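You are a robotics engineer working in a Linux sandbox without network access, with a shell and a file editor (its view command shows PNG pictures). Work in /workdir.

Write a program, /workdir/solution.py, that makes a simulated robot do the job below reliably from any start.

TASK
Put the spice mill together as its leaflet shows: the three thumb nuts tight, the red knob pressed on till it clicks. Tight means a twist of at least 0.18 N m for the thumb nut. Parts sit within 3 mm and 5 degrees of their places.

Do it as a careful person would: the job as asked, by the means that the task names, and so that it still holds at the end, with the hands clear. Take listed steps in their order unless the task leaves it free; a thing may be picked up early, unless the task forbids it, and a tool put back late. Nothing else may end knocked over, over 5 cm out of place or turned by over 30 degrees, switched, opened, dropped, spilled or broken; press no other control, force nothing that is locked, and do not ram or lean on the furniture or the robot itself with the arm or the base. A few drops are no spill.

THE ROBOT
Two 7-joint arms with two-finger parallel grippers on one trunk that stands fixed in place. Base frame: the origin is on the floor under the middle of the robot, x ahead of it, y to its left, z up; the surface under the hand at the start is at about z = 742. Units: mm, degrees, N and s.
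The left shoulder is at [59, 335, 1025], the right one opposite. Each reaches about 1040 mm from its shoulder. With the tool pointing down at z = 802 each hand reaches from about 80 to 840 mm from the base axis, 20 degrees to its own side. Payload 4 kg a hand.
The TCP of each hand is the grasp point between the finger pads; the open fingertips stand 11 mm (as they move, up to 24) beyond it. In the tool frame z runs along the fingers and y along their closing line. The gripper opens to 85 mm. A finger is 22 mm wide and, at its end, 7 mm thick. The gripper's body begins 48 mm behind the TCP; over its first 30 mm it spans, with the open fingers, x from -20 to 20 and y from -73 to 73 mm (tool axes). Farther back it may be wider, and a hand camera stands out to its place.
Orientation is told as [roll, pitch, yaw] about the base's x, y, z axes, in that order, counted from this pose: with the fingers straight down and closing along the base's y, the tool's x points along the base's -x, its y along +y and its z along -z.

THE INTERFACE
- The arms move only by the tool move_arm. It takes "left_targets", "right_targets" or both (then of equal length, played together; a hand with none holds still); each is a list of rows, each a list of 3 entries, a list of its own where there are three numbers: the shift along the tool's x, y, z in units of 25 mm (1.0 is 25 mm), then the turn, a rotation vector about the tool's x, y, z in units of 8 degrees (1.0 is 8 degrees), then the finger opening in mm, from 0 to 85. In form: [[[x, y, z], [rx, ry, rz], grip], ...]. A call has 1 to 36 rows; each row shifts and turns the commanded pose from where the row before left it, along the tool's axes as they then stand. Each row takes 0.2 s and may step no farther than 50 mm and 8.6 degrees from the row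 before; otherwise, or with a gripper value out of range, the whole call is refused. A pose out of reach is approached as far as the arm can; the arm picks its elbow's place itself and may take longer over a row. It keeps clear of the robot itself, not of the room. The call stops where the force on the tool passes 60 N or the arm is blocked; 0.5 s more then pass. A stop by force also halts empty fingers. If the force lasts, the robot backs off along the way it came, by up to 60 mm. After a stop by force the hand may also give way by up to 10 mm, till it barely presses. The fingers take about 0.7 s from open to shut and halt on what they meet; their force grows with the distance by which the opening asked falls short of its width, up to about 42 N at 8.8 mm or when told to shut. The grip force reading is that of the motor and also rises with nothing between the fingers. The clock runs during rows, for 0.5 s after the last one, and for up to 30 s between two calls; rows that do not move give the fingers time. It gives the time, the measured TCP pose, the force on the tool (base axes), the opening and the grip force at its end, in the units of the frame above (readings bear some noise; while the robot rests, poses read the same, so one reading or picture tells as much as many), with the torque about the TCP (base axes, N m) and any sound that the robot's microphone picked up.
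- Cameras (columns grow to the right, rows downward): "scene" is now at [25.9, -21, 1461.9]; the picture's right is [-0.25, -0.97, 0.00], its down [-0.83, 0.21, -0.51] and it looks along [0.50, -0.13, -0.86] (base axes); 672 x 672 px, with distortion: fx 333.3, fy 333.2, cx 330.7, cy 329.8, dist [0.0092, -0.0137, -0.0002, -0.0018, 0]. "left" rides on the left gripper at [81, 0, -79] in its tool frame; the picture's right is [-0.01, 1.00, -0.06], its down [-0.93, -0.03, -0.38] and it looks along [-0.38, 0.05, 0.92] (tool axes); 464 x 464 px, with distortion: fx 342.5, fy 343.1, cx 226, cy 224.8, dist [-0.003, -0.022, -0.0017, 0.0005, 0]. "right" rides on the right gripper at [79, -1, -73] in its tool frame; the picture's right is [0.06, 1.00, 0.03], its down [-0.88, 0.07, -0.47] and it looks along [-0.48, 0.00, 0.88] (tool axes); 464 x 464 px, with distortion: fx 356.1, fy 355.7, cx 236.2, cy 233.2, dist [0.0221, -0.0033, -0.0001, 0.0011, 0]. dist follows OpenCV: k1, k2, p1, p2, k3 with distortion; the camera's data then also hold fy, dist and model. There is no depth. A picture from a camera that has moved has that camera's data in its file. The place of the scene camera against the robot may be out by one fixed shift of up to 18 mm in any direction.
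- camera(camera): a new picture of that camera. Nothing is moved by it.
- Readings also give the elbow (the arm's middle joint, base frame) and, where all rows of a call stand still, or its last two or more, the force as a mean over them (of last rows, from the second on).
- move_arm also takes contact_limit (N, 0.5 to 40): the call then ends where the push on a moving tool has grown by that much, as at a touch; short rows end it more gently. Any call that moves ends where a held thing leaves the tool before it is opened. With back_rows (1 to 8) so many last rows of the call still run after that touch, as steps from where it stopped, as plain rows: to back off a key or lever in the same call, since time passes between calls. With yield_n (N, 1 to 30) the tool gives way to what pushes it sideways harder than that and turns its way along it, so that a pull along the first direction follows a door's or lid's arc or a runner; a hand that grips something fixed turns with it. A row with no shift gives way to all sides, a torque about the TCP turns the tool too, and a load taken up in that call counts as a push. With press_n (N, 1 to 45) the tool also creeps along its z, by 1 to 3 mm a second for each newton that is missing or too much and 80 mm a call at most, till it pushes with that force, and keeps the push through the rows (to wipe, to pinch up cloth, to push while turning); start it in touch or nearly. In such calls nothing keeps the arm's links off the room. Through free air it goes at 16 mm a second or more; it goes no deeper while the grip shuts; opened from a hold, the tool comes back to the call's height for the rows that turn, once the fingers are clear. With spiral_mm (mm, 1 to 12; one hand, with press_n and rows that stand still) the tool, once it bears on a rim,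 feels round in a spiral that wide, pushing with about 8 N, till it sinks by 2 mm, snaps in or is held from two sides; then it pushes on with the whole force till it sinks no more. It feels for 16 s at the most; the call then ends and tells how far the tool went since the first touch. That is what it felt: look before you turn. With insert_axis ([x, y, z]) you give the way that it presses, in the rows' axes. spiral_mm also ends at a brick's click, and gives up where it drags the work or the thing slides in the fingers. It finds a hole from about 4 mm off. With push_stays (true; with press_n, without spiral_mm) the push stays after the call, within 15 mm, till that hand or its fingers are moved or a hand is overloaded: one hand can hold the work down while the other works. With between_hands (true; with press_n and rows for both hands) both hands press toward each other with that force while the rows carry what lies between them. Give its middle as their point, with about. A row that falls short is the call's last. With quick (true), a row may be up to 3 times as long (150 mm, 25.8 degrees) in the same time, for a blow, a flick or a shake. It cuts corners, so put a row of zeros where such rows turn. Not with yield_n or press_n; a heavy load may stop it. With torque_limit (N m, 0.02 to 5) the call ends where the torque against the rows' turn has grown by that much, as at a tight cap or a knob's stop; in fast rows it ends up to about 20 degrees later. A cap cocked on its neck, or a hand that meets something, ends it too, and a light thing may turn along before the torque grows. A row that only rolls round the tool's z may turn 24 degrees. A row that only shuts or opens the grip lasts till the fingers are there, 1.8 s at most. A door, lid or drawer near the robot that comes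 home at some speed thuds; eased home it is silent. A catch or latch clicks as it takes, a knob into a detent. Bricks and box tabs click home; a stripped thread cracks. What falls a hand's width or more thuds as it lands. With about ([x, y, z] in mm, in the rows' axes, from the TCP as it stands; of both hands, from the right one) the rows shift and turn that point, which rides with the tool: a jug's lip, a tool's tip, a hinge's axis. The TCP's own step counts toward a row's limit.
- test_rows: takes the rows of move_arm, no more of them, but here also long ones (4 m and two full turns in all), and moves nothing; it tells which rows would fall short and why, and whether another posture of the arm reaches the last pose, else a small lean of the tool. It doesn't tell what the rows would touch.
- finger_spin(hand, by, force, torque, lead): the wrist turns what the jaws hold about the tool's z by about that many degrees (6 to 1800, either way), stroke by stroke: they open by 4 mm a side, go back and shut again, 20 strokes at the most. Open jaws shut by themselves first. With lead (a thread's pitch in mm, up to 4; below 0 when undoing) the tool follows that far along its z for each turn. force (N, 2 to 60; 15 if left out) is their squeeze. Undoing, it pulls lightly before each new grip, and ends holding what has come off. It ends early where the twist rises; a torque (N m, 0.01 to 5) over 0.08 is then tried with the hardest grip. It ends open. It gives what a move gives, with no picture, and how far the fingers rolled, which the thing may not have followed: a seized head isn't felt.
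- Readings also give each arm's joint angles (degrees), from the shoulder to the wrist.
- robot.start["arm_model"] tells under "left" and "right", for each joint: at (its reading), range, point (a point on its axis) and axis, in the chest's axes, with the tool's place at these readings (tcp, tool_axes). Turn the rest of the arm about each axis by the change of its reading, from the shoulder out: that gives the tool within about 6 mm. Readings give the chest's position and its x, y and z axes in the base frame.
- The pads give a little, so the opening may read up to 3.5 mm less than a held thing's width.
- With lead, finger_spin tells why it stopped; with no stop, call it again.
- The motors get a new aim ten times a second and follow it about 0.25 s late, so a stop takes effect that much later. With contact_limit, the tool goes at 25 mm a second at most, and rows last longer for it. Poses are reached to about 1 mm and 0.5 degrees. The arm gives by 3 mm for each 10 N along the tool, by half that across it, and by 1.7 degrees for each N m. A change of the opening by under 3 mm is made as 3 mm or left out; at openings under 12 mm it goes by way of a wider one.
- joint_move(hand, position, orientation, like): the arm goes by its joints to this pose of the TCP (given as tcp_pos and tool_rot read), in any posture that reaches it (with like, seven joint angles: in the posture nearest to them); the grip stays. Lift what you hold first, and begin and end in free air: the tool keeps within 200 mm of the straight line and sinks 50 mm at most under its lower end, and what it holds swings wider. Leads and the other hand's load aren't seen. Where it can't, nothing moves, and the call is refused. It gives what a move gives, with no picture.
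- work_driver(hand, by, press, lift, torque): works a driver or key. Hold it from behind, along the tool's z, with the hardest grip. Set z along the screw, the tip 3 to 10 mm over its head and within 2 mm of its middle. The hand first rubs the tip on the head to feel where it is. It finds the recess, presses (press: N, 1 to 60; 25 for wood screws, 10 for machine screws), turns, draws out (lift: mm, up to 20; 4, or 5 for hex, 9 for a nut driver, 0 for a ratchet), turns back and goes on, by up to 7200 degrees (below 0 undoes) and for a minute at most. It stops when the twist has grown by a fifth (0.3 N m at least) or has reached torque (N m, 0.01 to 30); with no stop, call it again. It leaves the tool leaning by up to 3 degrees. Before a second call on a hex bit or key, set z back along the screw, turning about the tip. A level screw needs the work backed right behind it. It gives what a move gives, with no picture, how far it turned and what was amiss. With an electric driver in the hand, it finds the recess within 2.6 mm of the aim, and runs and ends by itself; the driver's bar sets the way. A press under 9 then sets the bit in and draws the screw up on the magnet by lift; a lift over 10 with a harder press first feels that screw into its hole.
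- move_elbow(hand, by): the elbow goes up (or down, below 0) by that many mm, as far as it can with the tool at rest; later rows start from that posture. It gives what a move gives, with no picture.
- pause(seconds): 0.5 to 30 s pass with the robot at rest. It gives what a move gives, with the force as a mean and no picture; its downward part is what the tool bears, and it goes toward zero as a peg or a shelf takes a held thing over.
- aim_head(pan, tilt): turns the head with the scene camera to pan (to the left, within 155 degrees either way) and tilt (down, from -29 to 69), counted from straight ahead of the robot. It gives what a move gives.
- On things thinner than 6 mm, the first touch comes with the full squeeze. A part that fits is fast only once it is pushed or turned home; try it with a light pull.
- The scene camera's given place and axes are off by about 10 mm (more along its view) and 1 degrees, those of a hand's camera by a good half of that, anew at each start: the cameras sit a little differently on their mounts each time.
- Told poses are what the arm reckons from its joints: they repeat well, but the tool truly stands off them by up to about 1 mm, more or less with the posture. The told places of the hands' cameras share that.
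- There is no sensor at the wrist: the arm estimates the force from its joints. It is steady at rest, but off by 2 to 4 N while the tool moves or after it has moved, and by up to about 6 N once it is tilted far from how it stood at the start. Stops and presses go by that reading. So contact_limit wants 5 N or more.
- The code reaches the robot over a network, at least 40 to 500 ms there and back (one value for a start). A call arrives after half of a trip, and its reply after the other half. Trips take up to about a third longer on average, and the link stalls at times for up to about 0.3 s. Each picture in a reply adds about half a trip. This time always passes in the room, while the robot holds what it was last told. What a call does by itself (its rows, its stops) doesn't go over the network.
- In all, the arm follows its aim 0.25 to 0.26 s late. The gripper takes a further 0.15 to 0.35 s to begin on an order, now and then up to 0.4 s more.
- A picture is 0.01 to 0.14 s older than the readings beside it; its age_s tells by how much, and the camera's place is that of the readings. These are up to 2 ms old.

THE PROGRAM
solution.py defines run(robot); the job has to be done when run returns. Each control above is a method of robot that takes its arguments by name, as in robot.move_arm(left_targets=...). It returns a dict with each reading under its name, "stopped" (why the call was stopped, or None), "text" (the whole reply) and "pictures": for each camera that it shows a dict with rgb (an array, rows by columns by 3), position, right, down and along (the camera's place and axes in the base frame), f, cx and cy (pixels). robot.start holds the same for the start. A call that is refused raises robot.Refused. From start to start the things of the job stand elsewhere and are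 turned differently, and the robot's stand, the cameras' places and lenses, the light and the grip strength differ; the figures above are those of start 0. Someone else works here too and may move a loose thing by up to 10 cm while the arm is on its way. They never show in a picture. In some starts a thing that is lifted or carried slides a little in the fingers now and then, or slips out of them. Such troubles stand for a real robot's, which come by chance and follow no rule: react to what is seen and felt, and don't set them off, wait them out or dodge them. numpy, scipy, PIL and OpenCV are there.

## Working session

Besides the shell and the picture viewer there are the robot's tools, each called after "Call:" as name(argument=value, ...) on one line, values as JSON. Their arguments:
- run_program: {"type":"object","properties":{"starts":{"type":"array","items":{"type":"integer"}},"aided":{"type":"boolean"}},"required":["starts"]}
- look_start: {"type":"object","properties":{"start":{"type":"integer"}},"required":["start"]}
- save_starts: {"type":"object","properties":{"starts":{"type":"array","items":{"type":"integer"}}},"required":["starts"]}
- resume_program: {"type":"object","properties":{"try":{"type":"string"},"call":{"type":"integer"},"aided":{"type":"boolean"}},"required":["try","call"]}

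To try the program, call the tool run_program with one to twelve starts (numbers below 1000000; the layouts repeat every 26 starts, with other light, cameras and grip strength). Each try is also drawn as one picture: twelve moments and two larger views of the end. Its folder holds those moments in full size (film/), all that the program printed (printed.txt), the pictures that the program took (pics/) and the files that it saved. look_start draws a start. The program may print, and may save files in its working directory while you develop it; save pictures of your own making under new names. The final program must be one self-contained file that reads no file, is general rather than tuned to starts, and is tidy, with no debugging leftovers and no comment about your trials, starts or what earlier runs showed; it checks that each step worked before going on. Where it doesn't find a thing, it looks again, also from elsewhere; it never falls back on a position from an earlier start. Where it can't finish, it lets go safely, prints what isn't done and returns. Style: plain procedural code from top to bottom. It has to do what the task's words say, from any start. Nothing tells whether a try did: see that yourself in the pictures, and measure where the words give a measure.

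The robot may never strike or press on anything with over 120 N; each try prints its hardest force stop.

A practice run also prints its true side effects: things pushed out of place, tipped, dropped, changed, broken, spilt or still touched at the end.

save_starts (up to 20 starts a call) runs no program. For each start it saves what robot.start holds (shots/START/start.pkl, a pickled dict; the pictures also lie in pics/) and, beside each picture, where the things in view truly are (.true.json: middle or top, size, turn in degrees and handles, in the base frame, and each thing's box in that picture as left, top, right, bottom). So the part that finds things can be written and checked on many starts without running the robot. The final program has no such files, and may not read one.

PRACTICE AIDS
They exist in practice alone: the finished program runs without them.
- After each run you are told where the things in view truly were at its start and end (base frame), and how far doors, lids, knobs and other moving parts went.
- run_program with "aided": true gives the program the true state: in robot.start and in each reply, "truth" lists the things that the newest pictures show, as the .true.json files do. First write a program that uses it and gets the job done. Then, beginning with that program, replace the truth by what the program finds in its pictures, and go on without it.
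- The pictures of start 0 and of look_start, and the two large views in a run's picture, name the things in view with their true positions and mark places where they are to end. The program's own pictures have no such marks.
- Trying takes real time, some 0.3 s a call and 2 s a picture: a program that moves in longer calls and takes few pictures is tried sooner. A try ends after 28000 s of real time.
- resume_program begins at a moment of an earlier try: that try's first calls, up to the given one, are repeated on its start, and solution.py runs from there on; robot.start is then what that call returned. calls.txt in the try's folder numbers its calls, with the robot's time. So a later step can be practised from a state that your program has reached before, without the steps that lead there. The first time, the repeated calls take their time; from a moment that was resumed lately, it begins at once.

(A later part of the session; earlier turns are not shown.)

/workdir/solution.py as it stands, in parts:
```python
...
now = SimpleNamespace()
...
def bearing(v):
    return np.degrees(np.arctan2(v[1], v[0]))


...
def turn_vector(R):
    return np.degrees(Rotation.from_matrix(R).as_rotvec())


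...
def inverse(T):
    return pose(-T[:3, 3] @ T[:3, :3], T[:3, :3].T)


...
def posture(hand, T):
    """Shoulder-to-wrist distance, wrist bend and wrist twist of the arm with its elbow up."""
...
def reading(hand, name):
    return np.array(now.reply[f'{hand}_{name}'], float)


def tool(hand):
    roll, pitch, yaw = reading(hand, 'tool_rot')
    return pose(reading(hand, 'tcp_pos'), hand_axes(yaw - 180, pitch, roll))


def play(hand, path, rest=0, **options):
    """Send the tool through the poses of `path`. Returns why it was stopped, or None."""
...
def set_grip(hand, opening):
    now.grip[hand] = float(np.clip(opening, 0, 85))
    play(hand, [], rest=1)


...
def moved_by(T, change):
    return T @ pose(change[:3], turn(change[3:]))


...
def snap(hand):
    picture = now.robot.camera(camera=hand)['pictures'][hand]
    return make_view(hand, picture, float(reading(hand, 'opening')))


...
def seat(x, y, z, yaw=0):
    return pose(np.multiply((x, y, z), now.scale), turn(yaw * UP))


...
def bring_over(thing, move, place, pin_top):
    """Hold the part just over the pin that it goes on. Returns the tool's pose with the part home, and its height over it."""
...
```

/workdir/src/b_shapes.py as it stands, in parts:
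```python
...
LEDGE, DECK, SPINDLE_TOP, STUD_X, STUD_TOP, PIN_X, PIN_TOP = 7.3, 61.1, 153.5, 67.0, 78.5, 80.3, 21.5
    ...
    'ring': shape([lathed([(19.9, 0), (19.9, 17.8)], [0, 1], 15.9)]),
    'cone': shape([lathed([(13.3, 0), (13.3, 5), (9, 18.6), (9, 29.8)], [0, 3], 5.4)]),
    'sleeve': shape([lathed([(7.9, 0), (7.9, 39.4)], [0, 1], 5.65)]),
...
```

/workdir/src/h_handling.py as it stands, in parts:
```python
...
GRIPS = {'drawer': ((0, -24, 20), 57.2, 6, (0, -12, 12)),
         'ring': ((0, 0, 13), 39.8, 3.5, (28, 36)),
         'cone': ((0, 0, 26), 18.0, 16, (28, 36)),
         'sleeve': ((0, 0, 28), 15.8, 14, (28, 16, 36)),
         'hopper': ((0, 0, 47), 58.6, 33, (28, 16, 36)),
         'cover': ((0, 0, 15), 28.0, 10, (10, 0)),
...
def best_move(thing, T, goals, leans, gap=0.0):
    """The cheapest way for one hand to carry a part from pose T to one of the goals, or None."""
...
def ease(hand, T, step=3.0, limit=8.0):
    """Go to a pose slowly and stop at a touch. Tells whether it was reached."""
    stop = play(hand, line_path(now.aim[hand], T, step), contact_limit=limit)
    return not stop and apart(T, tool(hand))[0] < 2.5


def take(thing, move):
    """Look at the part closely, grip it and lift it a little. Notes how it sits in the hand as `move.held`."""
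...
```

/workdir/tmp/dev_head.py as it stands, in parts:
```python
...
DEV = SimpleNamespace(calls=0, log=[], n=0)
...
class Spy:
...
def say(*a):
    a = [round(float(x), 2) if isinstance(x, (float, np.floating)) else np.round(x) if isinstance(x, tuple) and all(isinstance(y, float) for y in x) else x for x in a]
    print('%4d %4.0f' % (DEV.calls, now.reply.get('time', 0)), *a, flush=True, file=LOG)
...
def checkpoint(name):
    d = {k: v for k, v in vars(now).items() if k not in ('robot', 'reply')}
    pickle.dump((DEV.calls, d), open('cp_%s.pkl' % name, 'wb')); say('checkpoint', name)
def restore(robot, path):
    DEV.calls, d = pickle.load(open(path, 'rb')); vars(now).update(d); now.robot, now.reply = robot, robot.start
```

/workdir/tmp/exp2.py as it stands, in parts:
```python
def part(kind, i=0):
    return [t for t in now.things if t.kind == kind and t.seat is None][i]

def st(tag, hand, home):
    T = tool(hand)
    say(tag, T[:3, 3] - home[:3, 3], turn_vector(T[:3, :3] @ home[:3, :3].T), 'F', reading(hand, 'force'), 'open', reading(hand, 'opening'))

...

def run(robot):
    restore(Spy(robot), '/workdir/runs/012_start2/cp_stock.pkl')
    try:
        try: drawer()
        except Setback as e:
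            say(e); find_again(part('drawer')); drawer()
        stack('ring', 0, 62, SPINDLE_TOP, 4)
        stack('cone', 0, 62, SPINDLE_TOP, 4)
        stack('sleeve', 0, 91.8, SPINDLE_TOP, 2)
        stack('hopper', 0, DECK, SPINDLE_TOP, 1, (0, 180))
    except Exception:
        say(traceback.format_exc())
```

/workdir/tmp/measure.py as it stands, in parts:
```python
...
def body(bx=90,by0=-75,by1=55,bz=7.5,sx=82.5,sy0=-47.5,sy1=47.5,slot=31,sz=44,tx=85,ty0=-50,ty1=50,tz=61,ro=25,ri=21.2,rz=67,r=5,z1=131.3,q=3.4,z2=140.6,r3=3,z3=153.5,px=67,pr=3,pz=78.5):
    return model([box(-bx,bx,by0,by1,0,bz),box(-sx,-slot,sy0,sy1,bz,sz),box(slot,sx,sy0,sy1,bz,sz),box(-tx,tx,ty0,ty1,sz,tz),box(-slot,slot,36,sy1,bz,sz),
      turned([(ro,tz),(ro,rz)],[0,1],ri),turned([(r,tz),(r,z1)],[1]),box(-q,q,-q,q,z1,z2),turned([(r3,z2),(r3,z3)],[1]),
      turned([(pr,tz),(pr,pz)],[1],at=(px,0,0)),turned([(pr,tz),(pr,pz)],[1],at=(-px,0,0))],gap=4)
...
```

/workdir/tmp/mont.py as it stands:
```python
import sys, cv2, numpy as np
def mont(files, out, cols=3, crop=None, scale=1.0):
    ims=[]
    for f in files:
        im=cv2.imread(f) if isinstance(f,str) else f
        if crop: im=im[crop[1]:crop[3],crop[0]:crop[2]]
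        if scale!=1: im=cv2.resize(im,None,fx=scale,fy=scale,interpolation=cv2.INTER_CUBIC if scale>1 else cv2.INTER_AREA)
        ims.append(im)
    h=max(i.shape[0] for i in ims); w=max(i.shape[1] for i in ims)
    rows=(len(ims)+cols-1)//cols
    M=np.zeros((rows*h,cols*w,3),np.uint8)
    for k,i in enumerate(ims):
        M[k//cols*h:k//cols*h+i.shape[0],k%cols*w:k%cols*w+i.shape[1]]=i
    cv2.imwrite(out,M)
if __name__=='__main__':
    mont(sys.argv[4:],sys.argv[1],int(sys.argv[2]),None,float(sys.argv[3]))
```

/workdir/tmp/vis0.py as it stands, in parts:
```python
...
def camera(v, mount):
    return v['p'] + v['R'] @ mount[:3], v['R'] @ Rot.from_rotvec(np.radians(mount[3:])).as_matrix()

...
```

```bash
cd /workdir && d=$(ls -d runs/* | tail -1); echo $d; cat $d/log.txt | cut -c1-330
```

```text
runs/014_start2
  63  132 drawer left 1.91 16 [642.  71.  -5.] [544.  52. -46.]
  65  136   fit 1 take drawer 0.04 [-0.04 -0.1   0.02] [0.  0.  0.5]
  65  136 the drawer is no longer where it was
  71  145 drawer left 2.8 8 [580.  61.  -1.] [544.  52. -46.]
  73  150   fit 2 take drawer 0.54 [-0.08  0.1  -0.39] [-0.   -0.   -0.19]
  76  154   fit 3 take drawer 0.53 [-0.27  0.09 -0.12] [-0.   -0.    0.05]
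  82  162   fit 4 measure_hold drawer 0.50 [-0.67 -0.18 -0.03] [-0.02 -0.    0.36]
  87  172   fit 5 measure_hold drawer 0.47 [-0.03  0.06  0.06] [-0.03  0.01 -0.15]
  87  172   fit 6 measure_body body 0.62 [ 0.03  0.66 -0.37] [0.   0.   0.04]
  93  180 before [ -3.76 -54.24   0.46] [ 0.05 -0.17 -0.21] F [-3.1  0.2  0.3] open 61.5
  94  185 in True [ 0.54  0.06 -0.34] [-0.01  0.32 -0.21] F [-2.  -0.1  0.8] open 61.5
 102  194    > move_arm {'contact_limit': 6} stopped in row 31 (left hand): the force on the tool changed by as much as was asked; the commanded pose now lies on the row's line, as far along as the tool got [-2.2, -1.8, 0.7]
 102  202 pushed False [-0.3  -0.03 -0.59] [-0.59  0.14 -0.1 ] F [-2.2 -1.8  0.7] open 0.0
 110  211   fit 7 after drawer 0.40 [ 0.1   2.2  -1.11] [ 0.19 -0.04  0.57]
 110  211 seat drawer [-0.12 -4.68  6.28]
 110  211 checkpoint drawer
 110  211 ring right 0.0 16 [619.  45. -88.] [ 590.   54. -101.]
 113  221   fit 8 take ring 0.65 [-0.12  0.68 -0.  ] [-0.  0. -0.]
 116  225   fit 9 take ring 0.62 [-0.01  0.06 -0.18] [ 0. -0.  0.]
 120  231   fit 10 measure_hold ring 0.58 [-0.5   0.19  0.01] [0.01 0.01 0.  ]
 124  242   fit 11 measure_hold ring 0.51 [-0.02  0.03  0.01] [-0.01 -0.02 -0.  ]
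 125  242   fit 12 measure_body body 0.56 [-0.15 -0.82  0.05] [ 0.    0.   -0.03]
 126  244 over [ 0.08 -0.27 99.72] [ 0.21 -0.19  0.26] F [ 3.1 -1.3 -0.9] open 42.3
 128  254 down True [-0.02  0.23  3.22] [-0.35 -0.21  0.18] F [ 1.3 -1.3  0.5] open 42.3
 135  261   fit 13 after ring 0.73 [-0.17  0.21 -1.51] [-0.04  0.13  0.  ]
 135  261 seat ring [-0.19  0.18 60.58]
 135  261 checkpoint ring
 135  261 cone right 1.5 16 [616.  37. -68.] [554.  44. -90.]
 137  265   fit 14 take cone 0.60 [-0.04  0.07 -0.02] [0. 0. 0.]
 140  269   fit 15 take cone 0.59 [-0.4   0.03 -0.03] [-0. -0.  0.]
 144  275   fit 16 measure_hold cone 0.52 [-0.55 -0.23  0.  ] [-0.    0.01 -0.  ]
 148  283   fit 17 measure_hold cone 0.51 [ 0.06 -0.01  0.01] [-0.01  0.01 -0.  ]
 149  283   fit 18 measure_body body 0.58 [-0.08  0.04 -0.09] [ 0.    0.   -0.17]
 152  288 over [  0.2    0.14 100.21] [-0.27  0.04 -0.26] F [ 1.4 -0.8 -0.2] open 21.2
 154  297 down True [-0.5   0.04  3.81] [-0.18  0.03  0.19] F [ 1.8 -0.8 -0.2] open 21.2
 161  305   fit 19 after cone 0.44 [1.18 0.22 4.61] [-0.03 -0.43 -0.  ]
 161  305 seat cone [ 1.2   0.29 66.33]
 161  305 checkpoint cone
 161  305 sleeve left 1.96 16 [663.  34.   9.] [ 419.   38. -108.]
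 164  317   fit 20 take sleeve 0.73 [-0.17 -0.02 -0.06] [0. 0. 0.]
 167  321   fit 21 take sleeve 0.72 [ 0.11  0.17 -0.26] [ 0. -0.  0.]
 177  334   fit 22 measure_hold sleeve 0.42 [-0.29  0.   -0.01] [-0.01  0.03  0.  ]
 181  344   fit 23 measure_hold sleeve 0.27 [ 0.03  0.04 -0.  ] [ 0.01 -0.    0.  ]
 182  344   fit 24 measure_body body 0.65 [0.66 0.22 0.22] [ 0.   -0.    0.24]
 183  346 over [-0.08  0.12 68.86] [-0.15 -0.1  -0.09] F [-0.8 -0.5  0.2] open 16.8
 184  352 down True [-0.38  0.12  1.06] [-0.16 -0.02 -0.14] F [-1.4  0.4  0.5] open 16.8
 191  360   fit 25 after sleeve 0.32 [ 0.38  0.48 -1.52] [ 0.22 -0.02  0.  ]
 191  360 seat sleeve [ 0.33  0.55 90.38]
 191  360 checkpoint sleeve
 191  360 hopper left 0.12 16 [638.  41. -62.] [ 452.   45. -117.]
 193  365   fit 26 take hopper 0.70 [-0.45 -0.01  0.21] [ 0.    0.   -0.05]
 196  368   fit 27 take hopper 0.70 [-0.03 -0.08  0.19] [ 0.    0.   -0.02]
 201  376   fit 28 measure_hold hopper 0.65 [0.1  0.16 0.02] [0.02 0.07 0.06]
 205  386   fit 29 measure_hold hopper 0.62 [0.02 0.02 0.01] [0.03 0.04 0.07]
 206  386   fit 30 measure_body body 0.53 [ 0.03 -0.09 -0.05] [ 0.    0.   -0.06]
 210  391 over [  0.01   0.27 101.64] [-0.06 -0.06 -0.24] F [ 0.6  0.9 -4.8] open 62.7
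 212  401 down True [0.31 0.17 1.24] [-0.05  0.02 -0.18] F [-0.3  0.6  1.7] open 62.7
 219  409   fit 31 after hopper 0.77 [0.8  0.43 1.18] [0.12 0.03 0.36]
 219  409 seat hopper [ 0.71  0.51 62.21]
 219  409 checkpoint hopper
```

```bash
cd /workdir/runs/014_start2 && python ../../tmp/mont.py ../../tmp/m1.png 5 1 f003* f005* f007* f009* f011* f013* f015* f016* f017* f019* f021* f022* f023* f025* f029* 
```

```text
(no output)
```

View /workdir/tmp/m1.png

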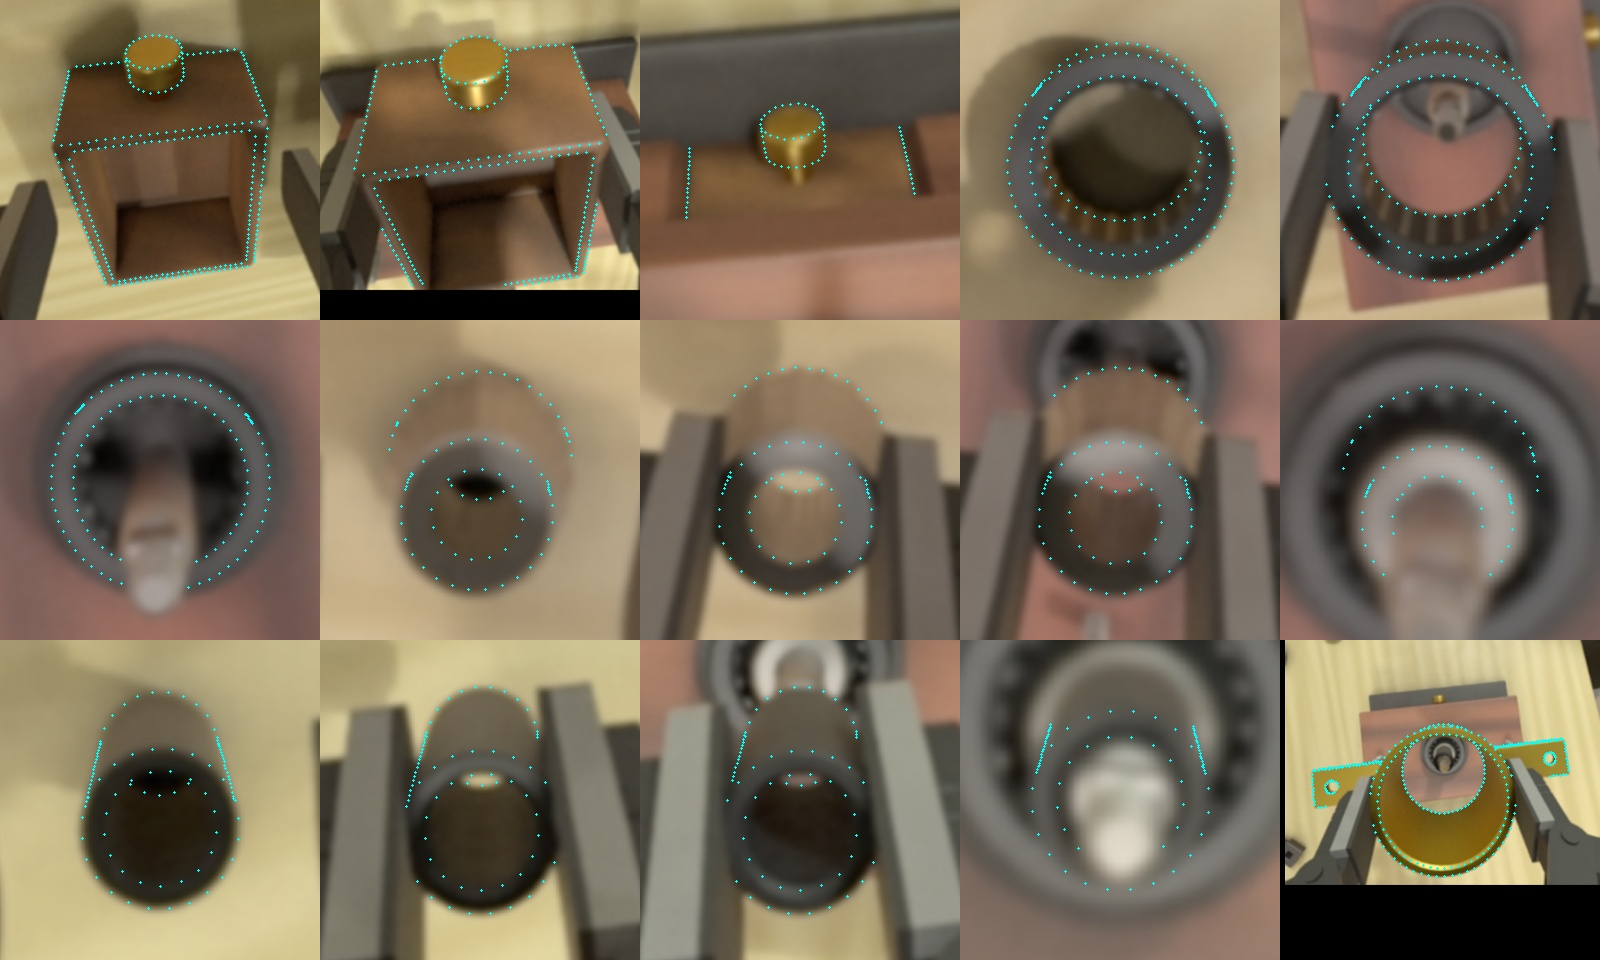

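```bash
cd /workdir && sed -i 's/(9, 18.6), (9, 29.8)/(9.8, 18.6), (9.8, 29.8)/' src/b_shapes.py && sed -i "s/'cone': ((0, 0, 26), 18.0/'cone': ((0, 0, 26), 19.8/" src/h_handling.py && python - <<'E'
s=open('/workdir/tmp/exp2.py').read()
s=s[:s.index("def run(")]
open('/workdir/tmp/exp2.py','w').write(s)
E
cat > tmp/exp3.py <<'E'

def nut(x, z, top, i):
    th = part('nut', i)
    places = [seat(x, 0, z, yaw) for yaw in range(0, 360, 15)]
    mv = best_move(th, th.pose, [now.body.pose @ p for p in places], GRIPS['nut'][3], 0)
    place = inverse(now.body.pose) @ mv.goal
    h = mv.hand
    say('nut', h, mv.cost, mv.spare, posture(h, th.pose @ mv.grip), posture(h, mv.goal @ mv.grip), bearing((place @ mv.grip)[:3, 0]))
    take(th, mv)
    home = bring_over(th, mv, place, top)
    say('held', mv.held[:3, 3])
    st('over', h, home)
    ok = ease(h, home, 1, 6)
    st('down %s' % ok, h, home)
    snap(h)
    DEV.mv = mv
    now.dev = (th, mv, home, place)
    checkpoint('nuton')
    for k in range(4):
        say('j7', reading(h, 'joint angles')[6])
        now.reply = now.robot.finger_spin(hand=h, by=360, lead=1.0, torque=0.25)
        now.aim[h] = tool(h); now.grip[h] = float(reading(h, 'opening'))
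        st('spun', h, home)
        r = now.robot.camera(camera=h)
        say([(t['centre'], t['yaw'], t['tilt']) for t in r['truth'] if 'nut' in t['name'] and t['centre'][2] > 780])
    checkpoint('nut')

def run(robot):
    restore(Spy(robot), '/workdir/runs/014_start2/cp_hopper.pkl')
    try:
        nut(-STUD_X, 66.5, STUD_TOP, 2)
    except Exception:
        say(traceback.format_exc())
E
cat src/*.py tmp/dev_head.py tmp/exp2.py tmp/exp3.py > solution.py; tail -3 runs/014_start2/calls.txt | cut -c1-150
```

```text
217 407.4 s move_arm
218 408.9 s move_arm
219 409.1 s camera
```

Call:
resume_program(try="014_start2", call=219, aided=true)

```text
start 2: the program ran to its end; ended at 605 s after 32 calls; force stops 0; side effects: none; picture: runs/015_start2/film.png
truly, at the start (base frame, mm): spice mill body middle [484.0, 118.0, 813.0], turned -4.0 degrees; mill drawer middle [616.0, 307.0, 749.0], turned 81.0 degrees; grinding ring middle [753.0, -245.0, 740.0], turned 74.0 degrees; grinding cone middle [653.0, 95.0, 747.0], turned -151.0 degrees; brass hopper middle [567.0, -223.0, 760.0], turned -172.0 degrees; spindle sleeve middle [825.0, 60.0, 752.0], turned 70.0 degrees; hopper cover middle [706.0, -36.0, 741.0], turned -29.0 degrees; crank middle [732.0, 198.0, 742.0], turned -44.0 degrees; thumb nut middle [607.0, -59.0, 738.0], turned 50.0 degrees; thumb nut middle [640.0, -93.0, 738.0], turned 49.0 degrees; thumb nut middle [516.0, -84.0, 738.0], turned -39.0 degrees; crank knob middle [714.0, 322.0, 743.0], turned -143.0 degrees
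truly, at the end (base frame, mm): spice mill body middle [494.0, 118.0, 813.0], turned -5.0 degrees; mill drawer middle [494.0, 115.0, 757.0], turned -5.0 degrees; brass hopper middle [496.0, 130.0, 826.0], turned 175.0 degrees; hopper cover middle [706.0, -36.0, 741.0], turned -29.0 degrees; crank middle [732.0, 198.0, 742.0], turned -44.0 degrees; thumb nut middle [607.0, -59.0, 738.0], turned 50.0 degrees; thumb nut middle [640.0, -93.0, 738.0], turned 49.0 degrees; thumb nut middle [424.0, 135.0, 811.0], turned 130.0 degrees; crank knob middle [714.0, 322.0, 743.0], turned -143.0 degrees; charcoal basket middle [464.0, -713.0, 756.0], turned -82.0 degrees
```

```bash
cd /workdir && d=$(ls -d runs/* | tail -1); echo $d; cat $d/log.txt | cut -c1-530
```

```text
runs/015_start2
 219  409 nut left 0.0 16 [ 622.   56. -107.] [424.  38.  56.] 30.0
 221  413   fit 1 take nut 0.53 [ 0.14 -0.2  -0.05] [-0. -0.  0.]
 224  417   fit 2 take nut 0.54 [-0.01 -0.07 -0.2 ] [-0.  0.  0.]
 228  423   fit 3 measure_hold nut 0.36 [-0.13  0.07 -0.01] [ 0.  0. -0.]
 232  433   fit 4 measure_hold nut 0.38 [ 0.09 -0.06 -0.01] [ 0. -0.  0.]
 233  433   fit 5 measure_body body 0.36 [-0.06 -0.05  0.35] [-0.    0.    0.04]
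 241  442 held [-0.03  0.03 27.86]
 241  442 over [-0.15 -0.05 16.44] [-0.09 -0.05  0.28] F [-0.3  0.6  0.5] open 27.2
 242  442    > move_arm {'contact_limit': 6} stopped in row 12 (left hand): the force on the tool changed by as much as was asked; the commanded pose now lies on the row's line, as far along as the tool got [-2.0, -0.1, 0.5]
 242  446 down False [-1.05 -0.15  6.04] [-0.05  0.08 -0.22] F [-2.  -0.1  0.5] open 27.2
 243  446 checkpoint nuton
 243  446 j7 -13.8
 244  446    > finger_spin {'hand': 'left', 'by': 360, 'lead': 1.0, 'torque': 0.25} fingers rolled: 360.0 | strokes: 3 [-1.2, 0.4, 0.9]
 244  469 spun [0.05 0.55 6.24] [  0.5   -0.29 179.87] F [-1.2  0.4  0.9] open 40.8
 245  469 [([414.0, 134.0, 814.0], 134.0, 0)]
 245  469 j7 100.2
 246  469    > finger_spin {'hand': 'left', 'by': 360, 'lead': 1.0, 'torque': 0.25} fingers rolled: 360.0 | strokes: 4 [-0.4, 0.6, 1.4]
 246  537 spun [9.65 1.55 7.04] [ -0.05   0.83 179.37] F [-0.4  0.6  1.4] open 85.2
 247  537 [([424.0, 135.0, 813.0], 131.0, 0)]
 247  537 j7 92.4
 248  537    > finger_spin {'hand': 'left', 'by': 360, 'lead': 1.0, 'torque': 0.25} fingers rolled: 360.0 | strokes: 4 [-0.8, -0.9, 1.1]
 248  571 spun [9.25 0.35 6.24] [  0.65   1.18 179.57] F [-0.8 -0.9  1.1] open 40.8
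 249  571 [([424.0, 135.0, 812.0], 131.0, 0)]
 249  571 j7 93.3
 250  571    > finger_spin {'hand': 'left', 'by': 360, 'lead': 1.0, 'torque': 0.25} fingers rolled: 360.0 | strokes: 4 [0.3, 0.9, -0.3]
 250  604 spun [8.75 1.25 7.34] [  0.6    2.36 179.27] F [ 0.3  0.9 -0.3] open 40.8
 251  604 [([424.0, 135.0, 811.0], 130.0, 0)]
 251  604 checkpoint nut
```

View /workdir/runs/015_start2/film.png

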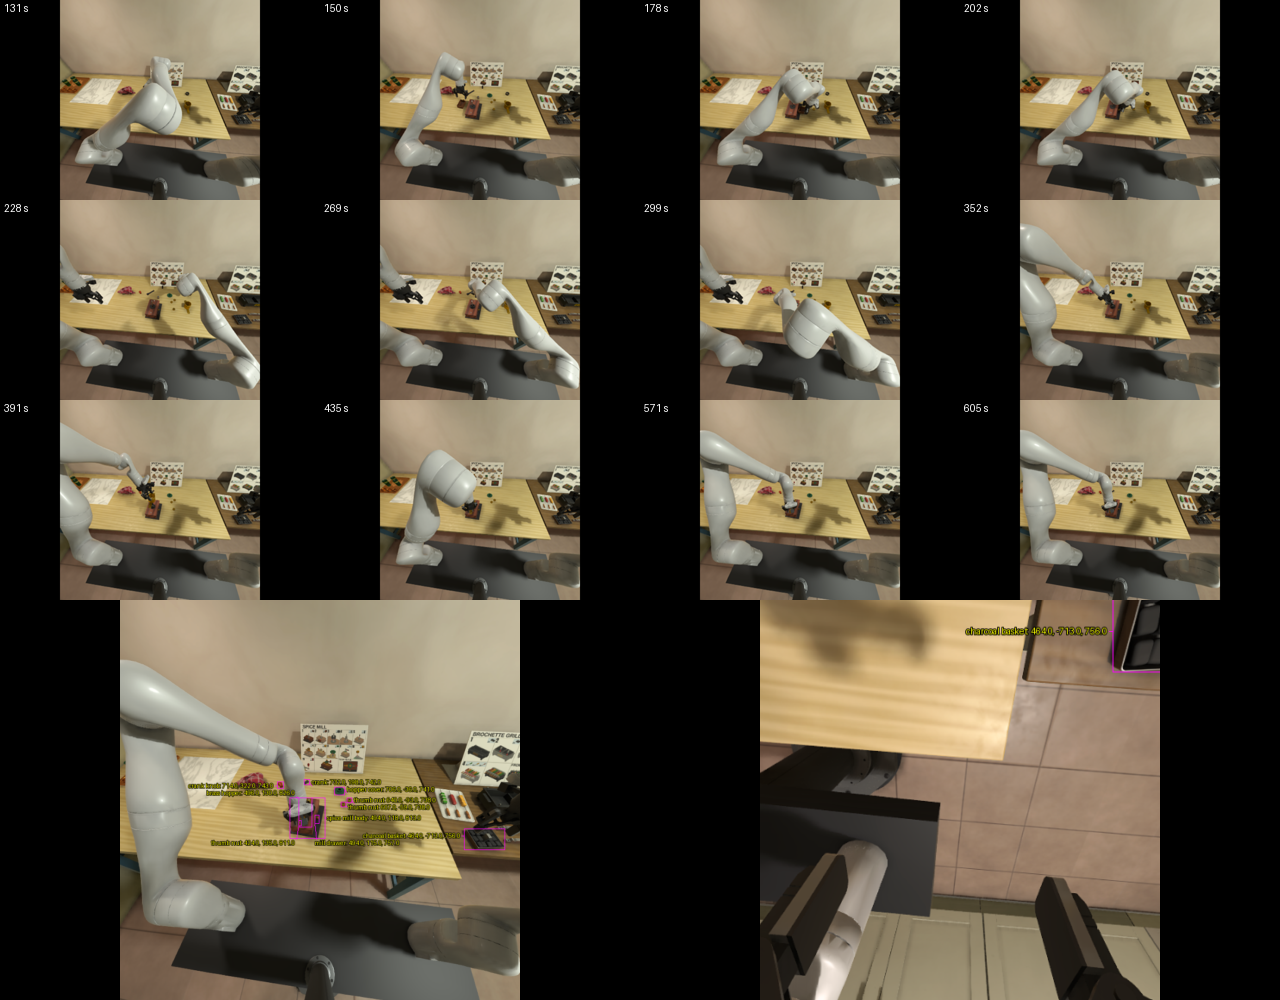

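```bash
cd /workdir && cat > tmp/exp3.py <<'E'

def roll(hand, by, step, **options):
    n = int(np.ceil(abs(by) / step))
    A = now.aim[hand]
    return play(hand, [moved_by(A, [0, 0, 0, 0, 0, by * (i + 1) / n]) for i in range(n)], **options)

def nuts(h):
    r = now.robot.camera(camera=h)
    say([(t['centre'], t['yaw'], t['tilt']) for t in r['truth'] if ('nut' in t['name'] or 'body' in t['name']) and t['centre'][2] > 780])

def run(robot):
    restore(Spy(robot), '/workdir/runs/015_start2/cp_nuton.pkl')
    try:
        th, mv, home, place = now.dev
        h = mv.hand
        w = float(reading(h, 'opening'))
        nuts(h)
        z = 5.5
        def at(a): return moved_by(home, [0, 0, -z, 0, 0, a])
        def sweep(a, b, step, **o):
            n = int(np.ceil(abs(b - a) / step))
            return play(h, [at(x) for x in np.linspace(a, b, n + 1)[1:]], **o)
        a = 0
        for k in range(22):
            set_grip(h, w - 2)
            t0 = reading(h, 'torque')
            stop = sweep(a, 85, 20, torque_limit=0.12)
            z -= 0.3
            say(k, stop, tool(h)[:3, 3] - home[:3, 3], t0[2], reading(h, 'torque')[2], reading(h, 'force'), reading(h, 'opening'), reading(h, 'grip_force'), reading(h, 'joint angles')[6], now.reply.get('sound'))
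            a = turn_vector(home[:3, :3].T @ tool(h)[:3, :3])[2]
            if k % 4 == 0 or stop: nuts(h)
            if stop: break
            set_grip(h, w + 6)
            sweep(a, -25, 22); a = -25
        checkpoint('seated')
        set_grip(h, w + 6)
        sweep(a, 20, 22); a = 20
        set_grip(h, 0)
        for k in range(12):
            play(h, [at(a + 0.4 * (k + 1))], rest=2)
            say('creep', turn_vector(home[:3, :3].T @ tool(h)[:3, :3])[2], reading(h, 'torque'))
        nuts(h)
    except Exception:
        say(traceback.format_exc())
E
cat src/*.py tmp/dev_head.py tmp/exp2.py tmp/exp3.py > solution.py; head -3 runs/015_start2/calls.txt | cut -c1-150;  tail -1 runs/015_start2/calls.txt
```

```text
1 6.3 s move_arm
2 12.9 s move_arm
3 13.2 s camera
251 604.4 s camera
```

Call:
resume_program(try="015_start2", call=243, aided=true)

```text
start 2: the program ran to its end; ended at 471 s after 20 calls; force stops 0; side effects: mill nut2 is still touched; picture: runs/016_start2/film.png
truly, at the start (base frame, mm): spice mill body middle [484.0, 118.0, 813.0], turned -4.0 degrees; mill drawer middle [616.0, 307.0, 749.0], turned 81.0 degrees; grinding ring middle [753.0, -245.0, 740.0], turned 74.0 degrees; grinding cone middle [653.0, 95.0, 747.0], turned -151.0 degrees; brass hopper middle [567.0, -223.0, 760.0], turned -172.0 degrees; spindle sleeve middle [825.0, 60.0, 752.0], turned 70.0 degrees; hopper cover middle [706.0, -36.0, 741.0], turned -29.0 degrees; crank middle [732.0, 198.0, 742.0], turned -44.0 degrees; thumb nut middle [607.0, -59.0, 738.0], turned 50.0 degrees; thumb nut middle [640.0, -93.0, 738.0], turned 49.0 degrees; thumb nut middle [516.0, -84.0, 738.0], turned -39.0 degrees; crank knob middle [714.0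, 322.0, 743.0], turned -143.0 degrees
truly, at the end (base frame, mm): spice mill body middle [485.0, 118.0, 813.0], turned -4.0 degrees; mill drawer middle [484.0, 115.0, 757.0], turned -4.0 degrees; grinding ring middle [485.0, 129.0, 806.0], turned 101.0 degrees; grinding cone middle [485.0, 129.0, 813.0], turned -155.0 degrees; brass hopper middle [486.0, 129.0, 826.0], turned 176.0 degrees; spindle sleeve middle [486.0, 128.0, 850.0], turned 5.0 degrees; hopper cover middle [706.0, -36.0, 741.0], turned -29.0 degrees; crank middle [732.0, 198.0, 742.0], turned -44.0 degrees; thumb nut middle [607.0, -59.0, 738.0], turned 50.0 degrees; thumb nut middle [640.0, -93.0, 738.0], turned 49.0 degrees; thumb nut middle [414.0, 134.0, 815.0], turned 127.0 degrees; crank knob middle [714.0, 322.0, 743.0], turned -143.0 degrees; charcoal basket middle [464.0, -713.0, 756.0], turned -82.0 degrees
```

```bash
cd /workdir && d=$(ls -d runs/* | tail -1); echo $d; cat $d/log.txt | cut -c1-430
```

```text
runs/016_start2
 244  446 [([484.0, 118.0, 813.0], -4.0, 0), ([414.0, 134.0, 815.0], 136.0, 0)]
 246  448    > move_arm {'torque_limit': 0.12} stopped in row 2 (left hand): the torque grew by the amount asked; the commanded pose is now the measured one [-1.0, -0.3, 0.5]
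 246  449 0 stopped in row 2 (left hand): the torque grew by the amount asked; the commanded pose is now the measured one [-0.55  0.25  5.94] -0.23 0.05 [-1.  -0.3  0.5] 26.9 19.0 -12.8 None
 247  449 [([485.0, 118.0, 813.0], -4.0, 0), ([414.0, 134.0, 815.0], 131.0, 0)]
 247  449 checkpoint seated
 251  455 creep 20.52 [ 0.05  0.07 -0.07]
 252  456 creep 20.52 [ 0.03  0.07 -0.1 ]
 253  458 creep 21.22 [-0.25  0.06 -0.21]
 254  459 creep 21.72 [ 0.08  0.04 -0.26]
 255  461 creep 21.72 [ 0.07  0.05 -0.25]
 256  462 creep 22.52 [-0.01  0.12 -0.14]
 257  464 creep 22.52 [-0.02  0.11 -0.15]
 258  465 creep 23.42 [-0.09 -0.12 -0.1 ]
 259  466 creep 23.52 [-0.15 -0.15 -0.13]
 260  468 creep 23.92 [ 0.07  0.   -0.08]
 261  469 creep 24.32 [-0.16  0.09 -0.01]
 262  471 creep 24.92 [-0.1   0.08 -0.13]
 263  471 [([485.0, 118.0, 813.0], -4.0, 0), ([414.0, 134.0, 815.0], 127.0, 0)]
```

```bash
cd /workdir && python - <<'E'
s=open('tmp/exp3.py').read()
a=s.index("        for k in range(22):"); b=s.index("        checkpoint('seated')")
s=s[:a]+'''        for k in range(24):
            now.reply = now.robot.finger_spin(hand=h, by=85 - a, lead=1.0, torque=0.3)
            now.aim[h] = tool(h); now.grip[h] = float(reading(h, 'opening'))
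            z -= 0.3
            a = turn_vector(home[:3, :3].T @ tool(h)[:3, :3])[2]
            say(k, a, tool(h)[:3, 3] - home[:3, 3], reading(h, 'opening'), reading(h, 'joint angles')[6])
            stop = 'twist' in now.reply['text'] or now.reply['stopped'] or a < 70
            if k % 4 == 0 or stop: nuts(h)
            if stop:
                say(now.reply['text'][-300:], [k for k in now.reply if not k.startswith(('left', 'right'))]); break
            sweep(a, -25, 22); a = -25
'''+s[b:]
s=s.replace("a + 0.4 * (k + 1)","a + 0.6 * (k + 1)")
open('tmp/exp3.py','w').write(s)
E
cat src/*.py tmp/dev_head.py tmp/exp2.py tmp/exp3.py > solution.py
```

```text
(no output)
```

Call:
resume_program(try="015_start2", call=243, aided=true)

```text
start 2: the program ran to its end; ended at 586 s after 31 calls; force stops 0; side effects: mill hopper is still touched; picture: runs/017_start2/film.png
truly, at the start (base frame, mm): spice mill body middle [484.0, 118.0, 813.0], turned -4.0 degrees; mill drawer middle [616.0, 307.0, 749.0], turned 81.0 degrees; grinding ring middle [753.0, -245.0, 740.0], turned 74.0 degrees; grinding cone middle [653.0, 95.0, 747.0], turned -151.0 degrees; brass hopper middle [567.0, -223.0, 760.0], turned -172.0 degrees; spindle sleeve middle [825.0, 60.0, 752.0], turned 70.0 degrees; hopper cover middle [706.0, -36.0, 741.0], turned -29.0 degrees; crank middle [732.0, 198.0, 742.0], turned -44.0 degrees; thumb nut middle [607.0, -59.0, 738.0], turned 50.0 degrees; thumb nut middle [640.0, -93.0, 738.0], turned 49.0 degrees; thumb nut middle [516.0, -84.0, 738.0], turned -39.0 degrees; crank knob middle [714.0, 322.0, 743.0], turned -143.0 degrees
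truly, at the end (base frame, mm): spice mill body middle [485.0, 118.0, 813.0], turned -4.0 degrees; mill drawer middle [485.0, 115.0, 757.0], turned -4.0 degrees; grinding ring middle [485.0, 129.0, 806.0], turned 101.0 degrees; grinding cone middle [485.0, 129.0, 813.0], turned -155.0 degrees; brass hopper middle [486.0, 129.0, 826.0], turned 176.0 degrees; spindle sleeve middle [486.0, 129.0, 850.0], turned 5.0 degrees; hopper cover middle [706.0, -36.0, 741.0], turned -29.0 degrees; thumb nut middle [607.0, -59.0, 738.0], turned 50.0 degrees; thumb nut middle [640.0, -93.0, 738.0], turned 49.0 degrees; thumb nut middle [414.0, 134.0, 811.0], turned 168.0 degrees; crank knob middle [714.0, 322.0, 743.0], turned -143.0 degrees; charcoal basket middle [464.0, -713.0, 756.0], turned -82.0 degrees
```

```bash
cd /workdir && d=$(ls -d runs/* | tail -1); echo $d; cat $d/log.txt | sed "s/{'hand.*0.3}//" | cut -c1-430
```

```text
runs/017_start2
 244  446 [([484.0, 118.0, 813.0], -4.0, 0), ([414.0, 134.0, 815.0], 136.0, 0)]
 245  446    > finger_spin  fingers rolled: 85.0 | strokes: 2 [-1.3, -0.1, 0.8]
 245  454 0 85.22 [-0.25  1.15  6.14] 41.1 41.4
 246  454 [([485.0, 118.0, 813.0], -4.0, 0), ([414.0, 134.0, 815.0], 50.0, 0)]
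 248  456    > finger_spin  fingers rolled: 110.0 | strokes: 2 [-2.0, 0.1, 0.7]
 248  465 1 84.92 [-0.35 -0.05  4.94] 41.7 40.2
 250  467    > finger_spin  fingers rolled: 110.0 | strokes: 2 [-1.8, 1.3, 0.7]
 250  476 2 85.02 [ 0.35 -0.25  5.24] 41.1 43.3
 252  478    > finger_spin  fingers rolled: 110.0 | strokes: 2 [-0.1, 1.7, 1.7]
 252  486 3 85.02 [-0.05  0.95  4.14] 40.8 42.5
 254  489    > finger_spin  fingers rolled: 110.0 | strokes: 2 [-1.7, 1.4, 0.4]
 254  497 4 84.82 [-0.35  0.55  4.04] 41.7 43.3
 255  497 [([485.0, 118.0, 813.0], -4.0, 0), ([414.0, 134.0, 814.0], -30.0, 0)]
 257  500    > finger_spin  fingers rolled: 110.0 | strokes: 2 [-1.3, 0.5, 0.3]
 257  509 5 84.92 [-0.45  0.25  3.74] 41.1 43.8
 259  511    > finger_spin  fingers rolled: 110.0 | strokes: 2 [-1.3, 1.1, 1.1]
 259  519 6 85.22 [-0.45 -0.45  4.34] 40.8 43.4
 261  521    > finger_spin  fingers rolled: 110.0 | strokes: 2 [-2.3, 1.4, 1.7]
 261  530 7 85.02 [-0.45  0.15  3.04] 41.7 48.4
 263  532    > finger_spin  fingers rolled: 110.0 | strokes: 2 [-1.2, 0.5, 0.7]
 263  541 8 85.12 [-0.85  0.45  2.64] 41.1 43.7
 264  541 [([485.0, 118.0, 813.0], -4.0, 0), ([414.0, 134.0, 812.0], -111.0, 0)]
 266  543    > finger_spin  fingers rolled: 110.0 | strokes: 2 [-1.4, -0.8, 1.6]
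 266  552 9 84.82 [-0.25 -0.35  2.74] 40.8 44.7
 268  554    > finger_spin  fingers rolled: 110.0 | strokes: 2 [-2.6, 2.0, 1.1]
 268  562 10 85.02 [-0.35 -0.35  2.64] 41.7 48.3
 270  565    > finger_spin  fingers rolled: 110.0 | strokes: 2 [-3.9, 2.7, 1.6]
 270  574 11 85.22 [-1.25  0.35  1.44] 41.1 43.2
 272  576    > finger_spin  fingers rolled: 110.0 | strokes: 2 [-2.2, 1.9, -0.1]
 272  585 12 84.92 [ 0.95 -0.95  3.44] 40.8 40.3
 273  585 [([485.0, 118.0, 813.0], -4.0, 0), ([414.0, 134.0, 811.0], 168.0, 0)]
 273  585 Traceback (most recent call last):
  File "solution.py", line 1265, in run
    sweep(a, -25, 22); a = -25
    ~~~~~^^^^^^^^^^^^
  File "solution.py", line 1253, in sweep
    return play(h, [at(x) for x in np.linspace(a, b, n + 1)[1:]], **o)
  File "solution.py", line 296, in play
    now.reply = now.robot.move_arm(**{hand + '_targets': rows}, **options)
                ~~~~~~~~~~~~~~~~~~^^^^^^^^^^^^^^^^^^^^^^^^^^^^^^^^^^^^^^^^
  File "solution.py", line 1117, in call
    r = getattr(self._r, name)(**kw); DEV.calls += 1
           ~~~~~~~~~~~~^^
Refused: row 1 steps farther than a row can; nothing moved
```

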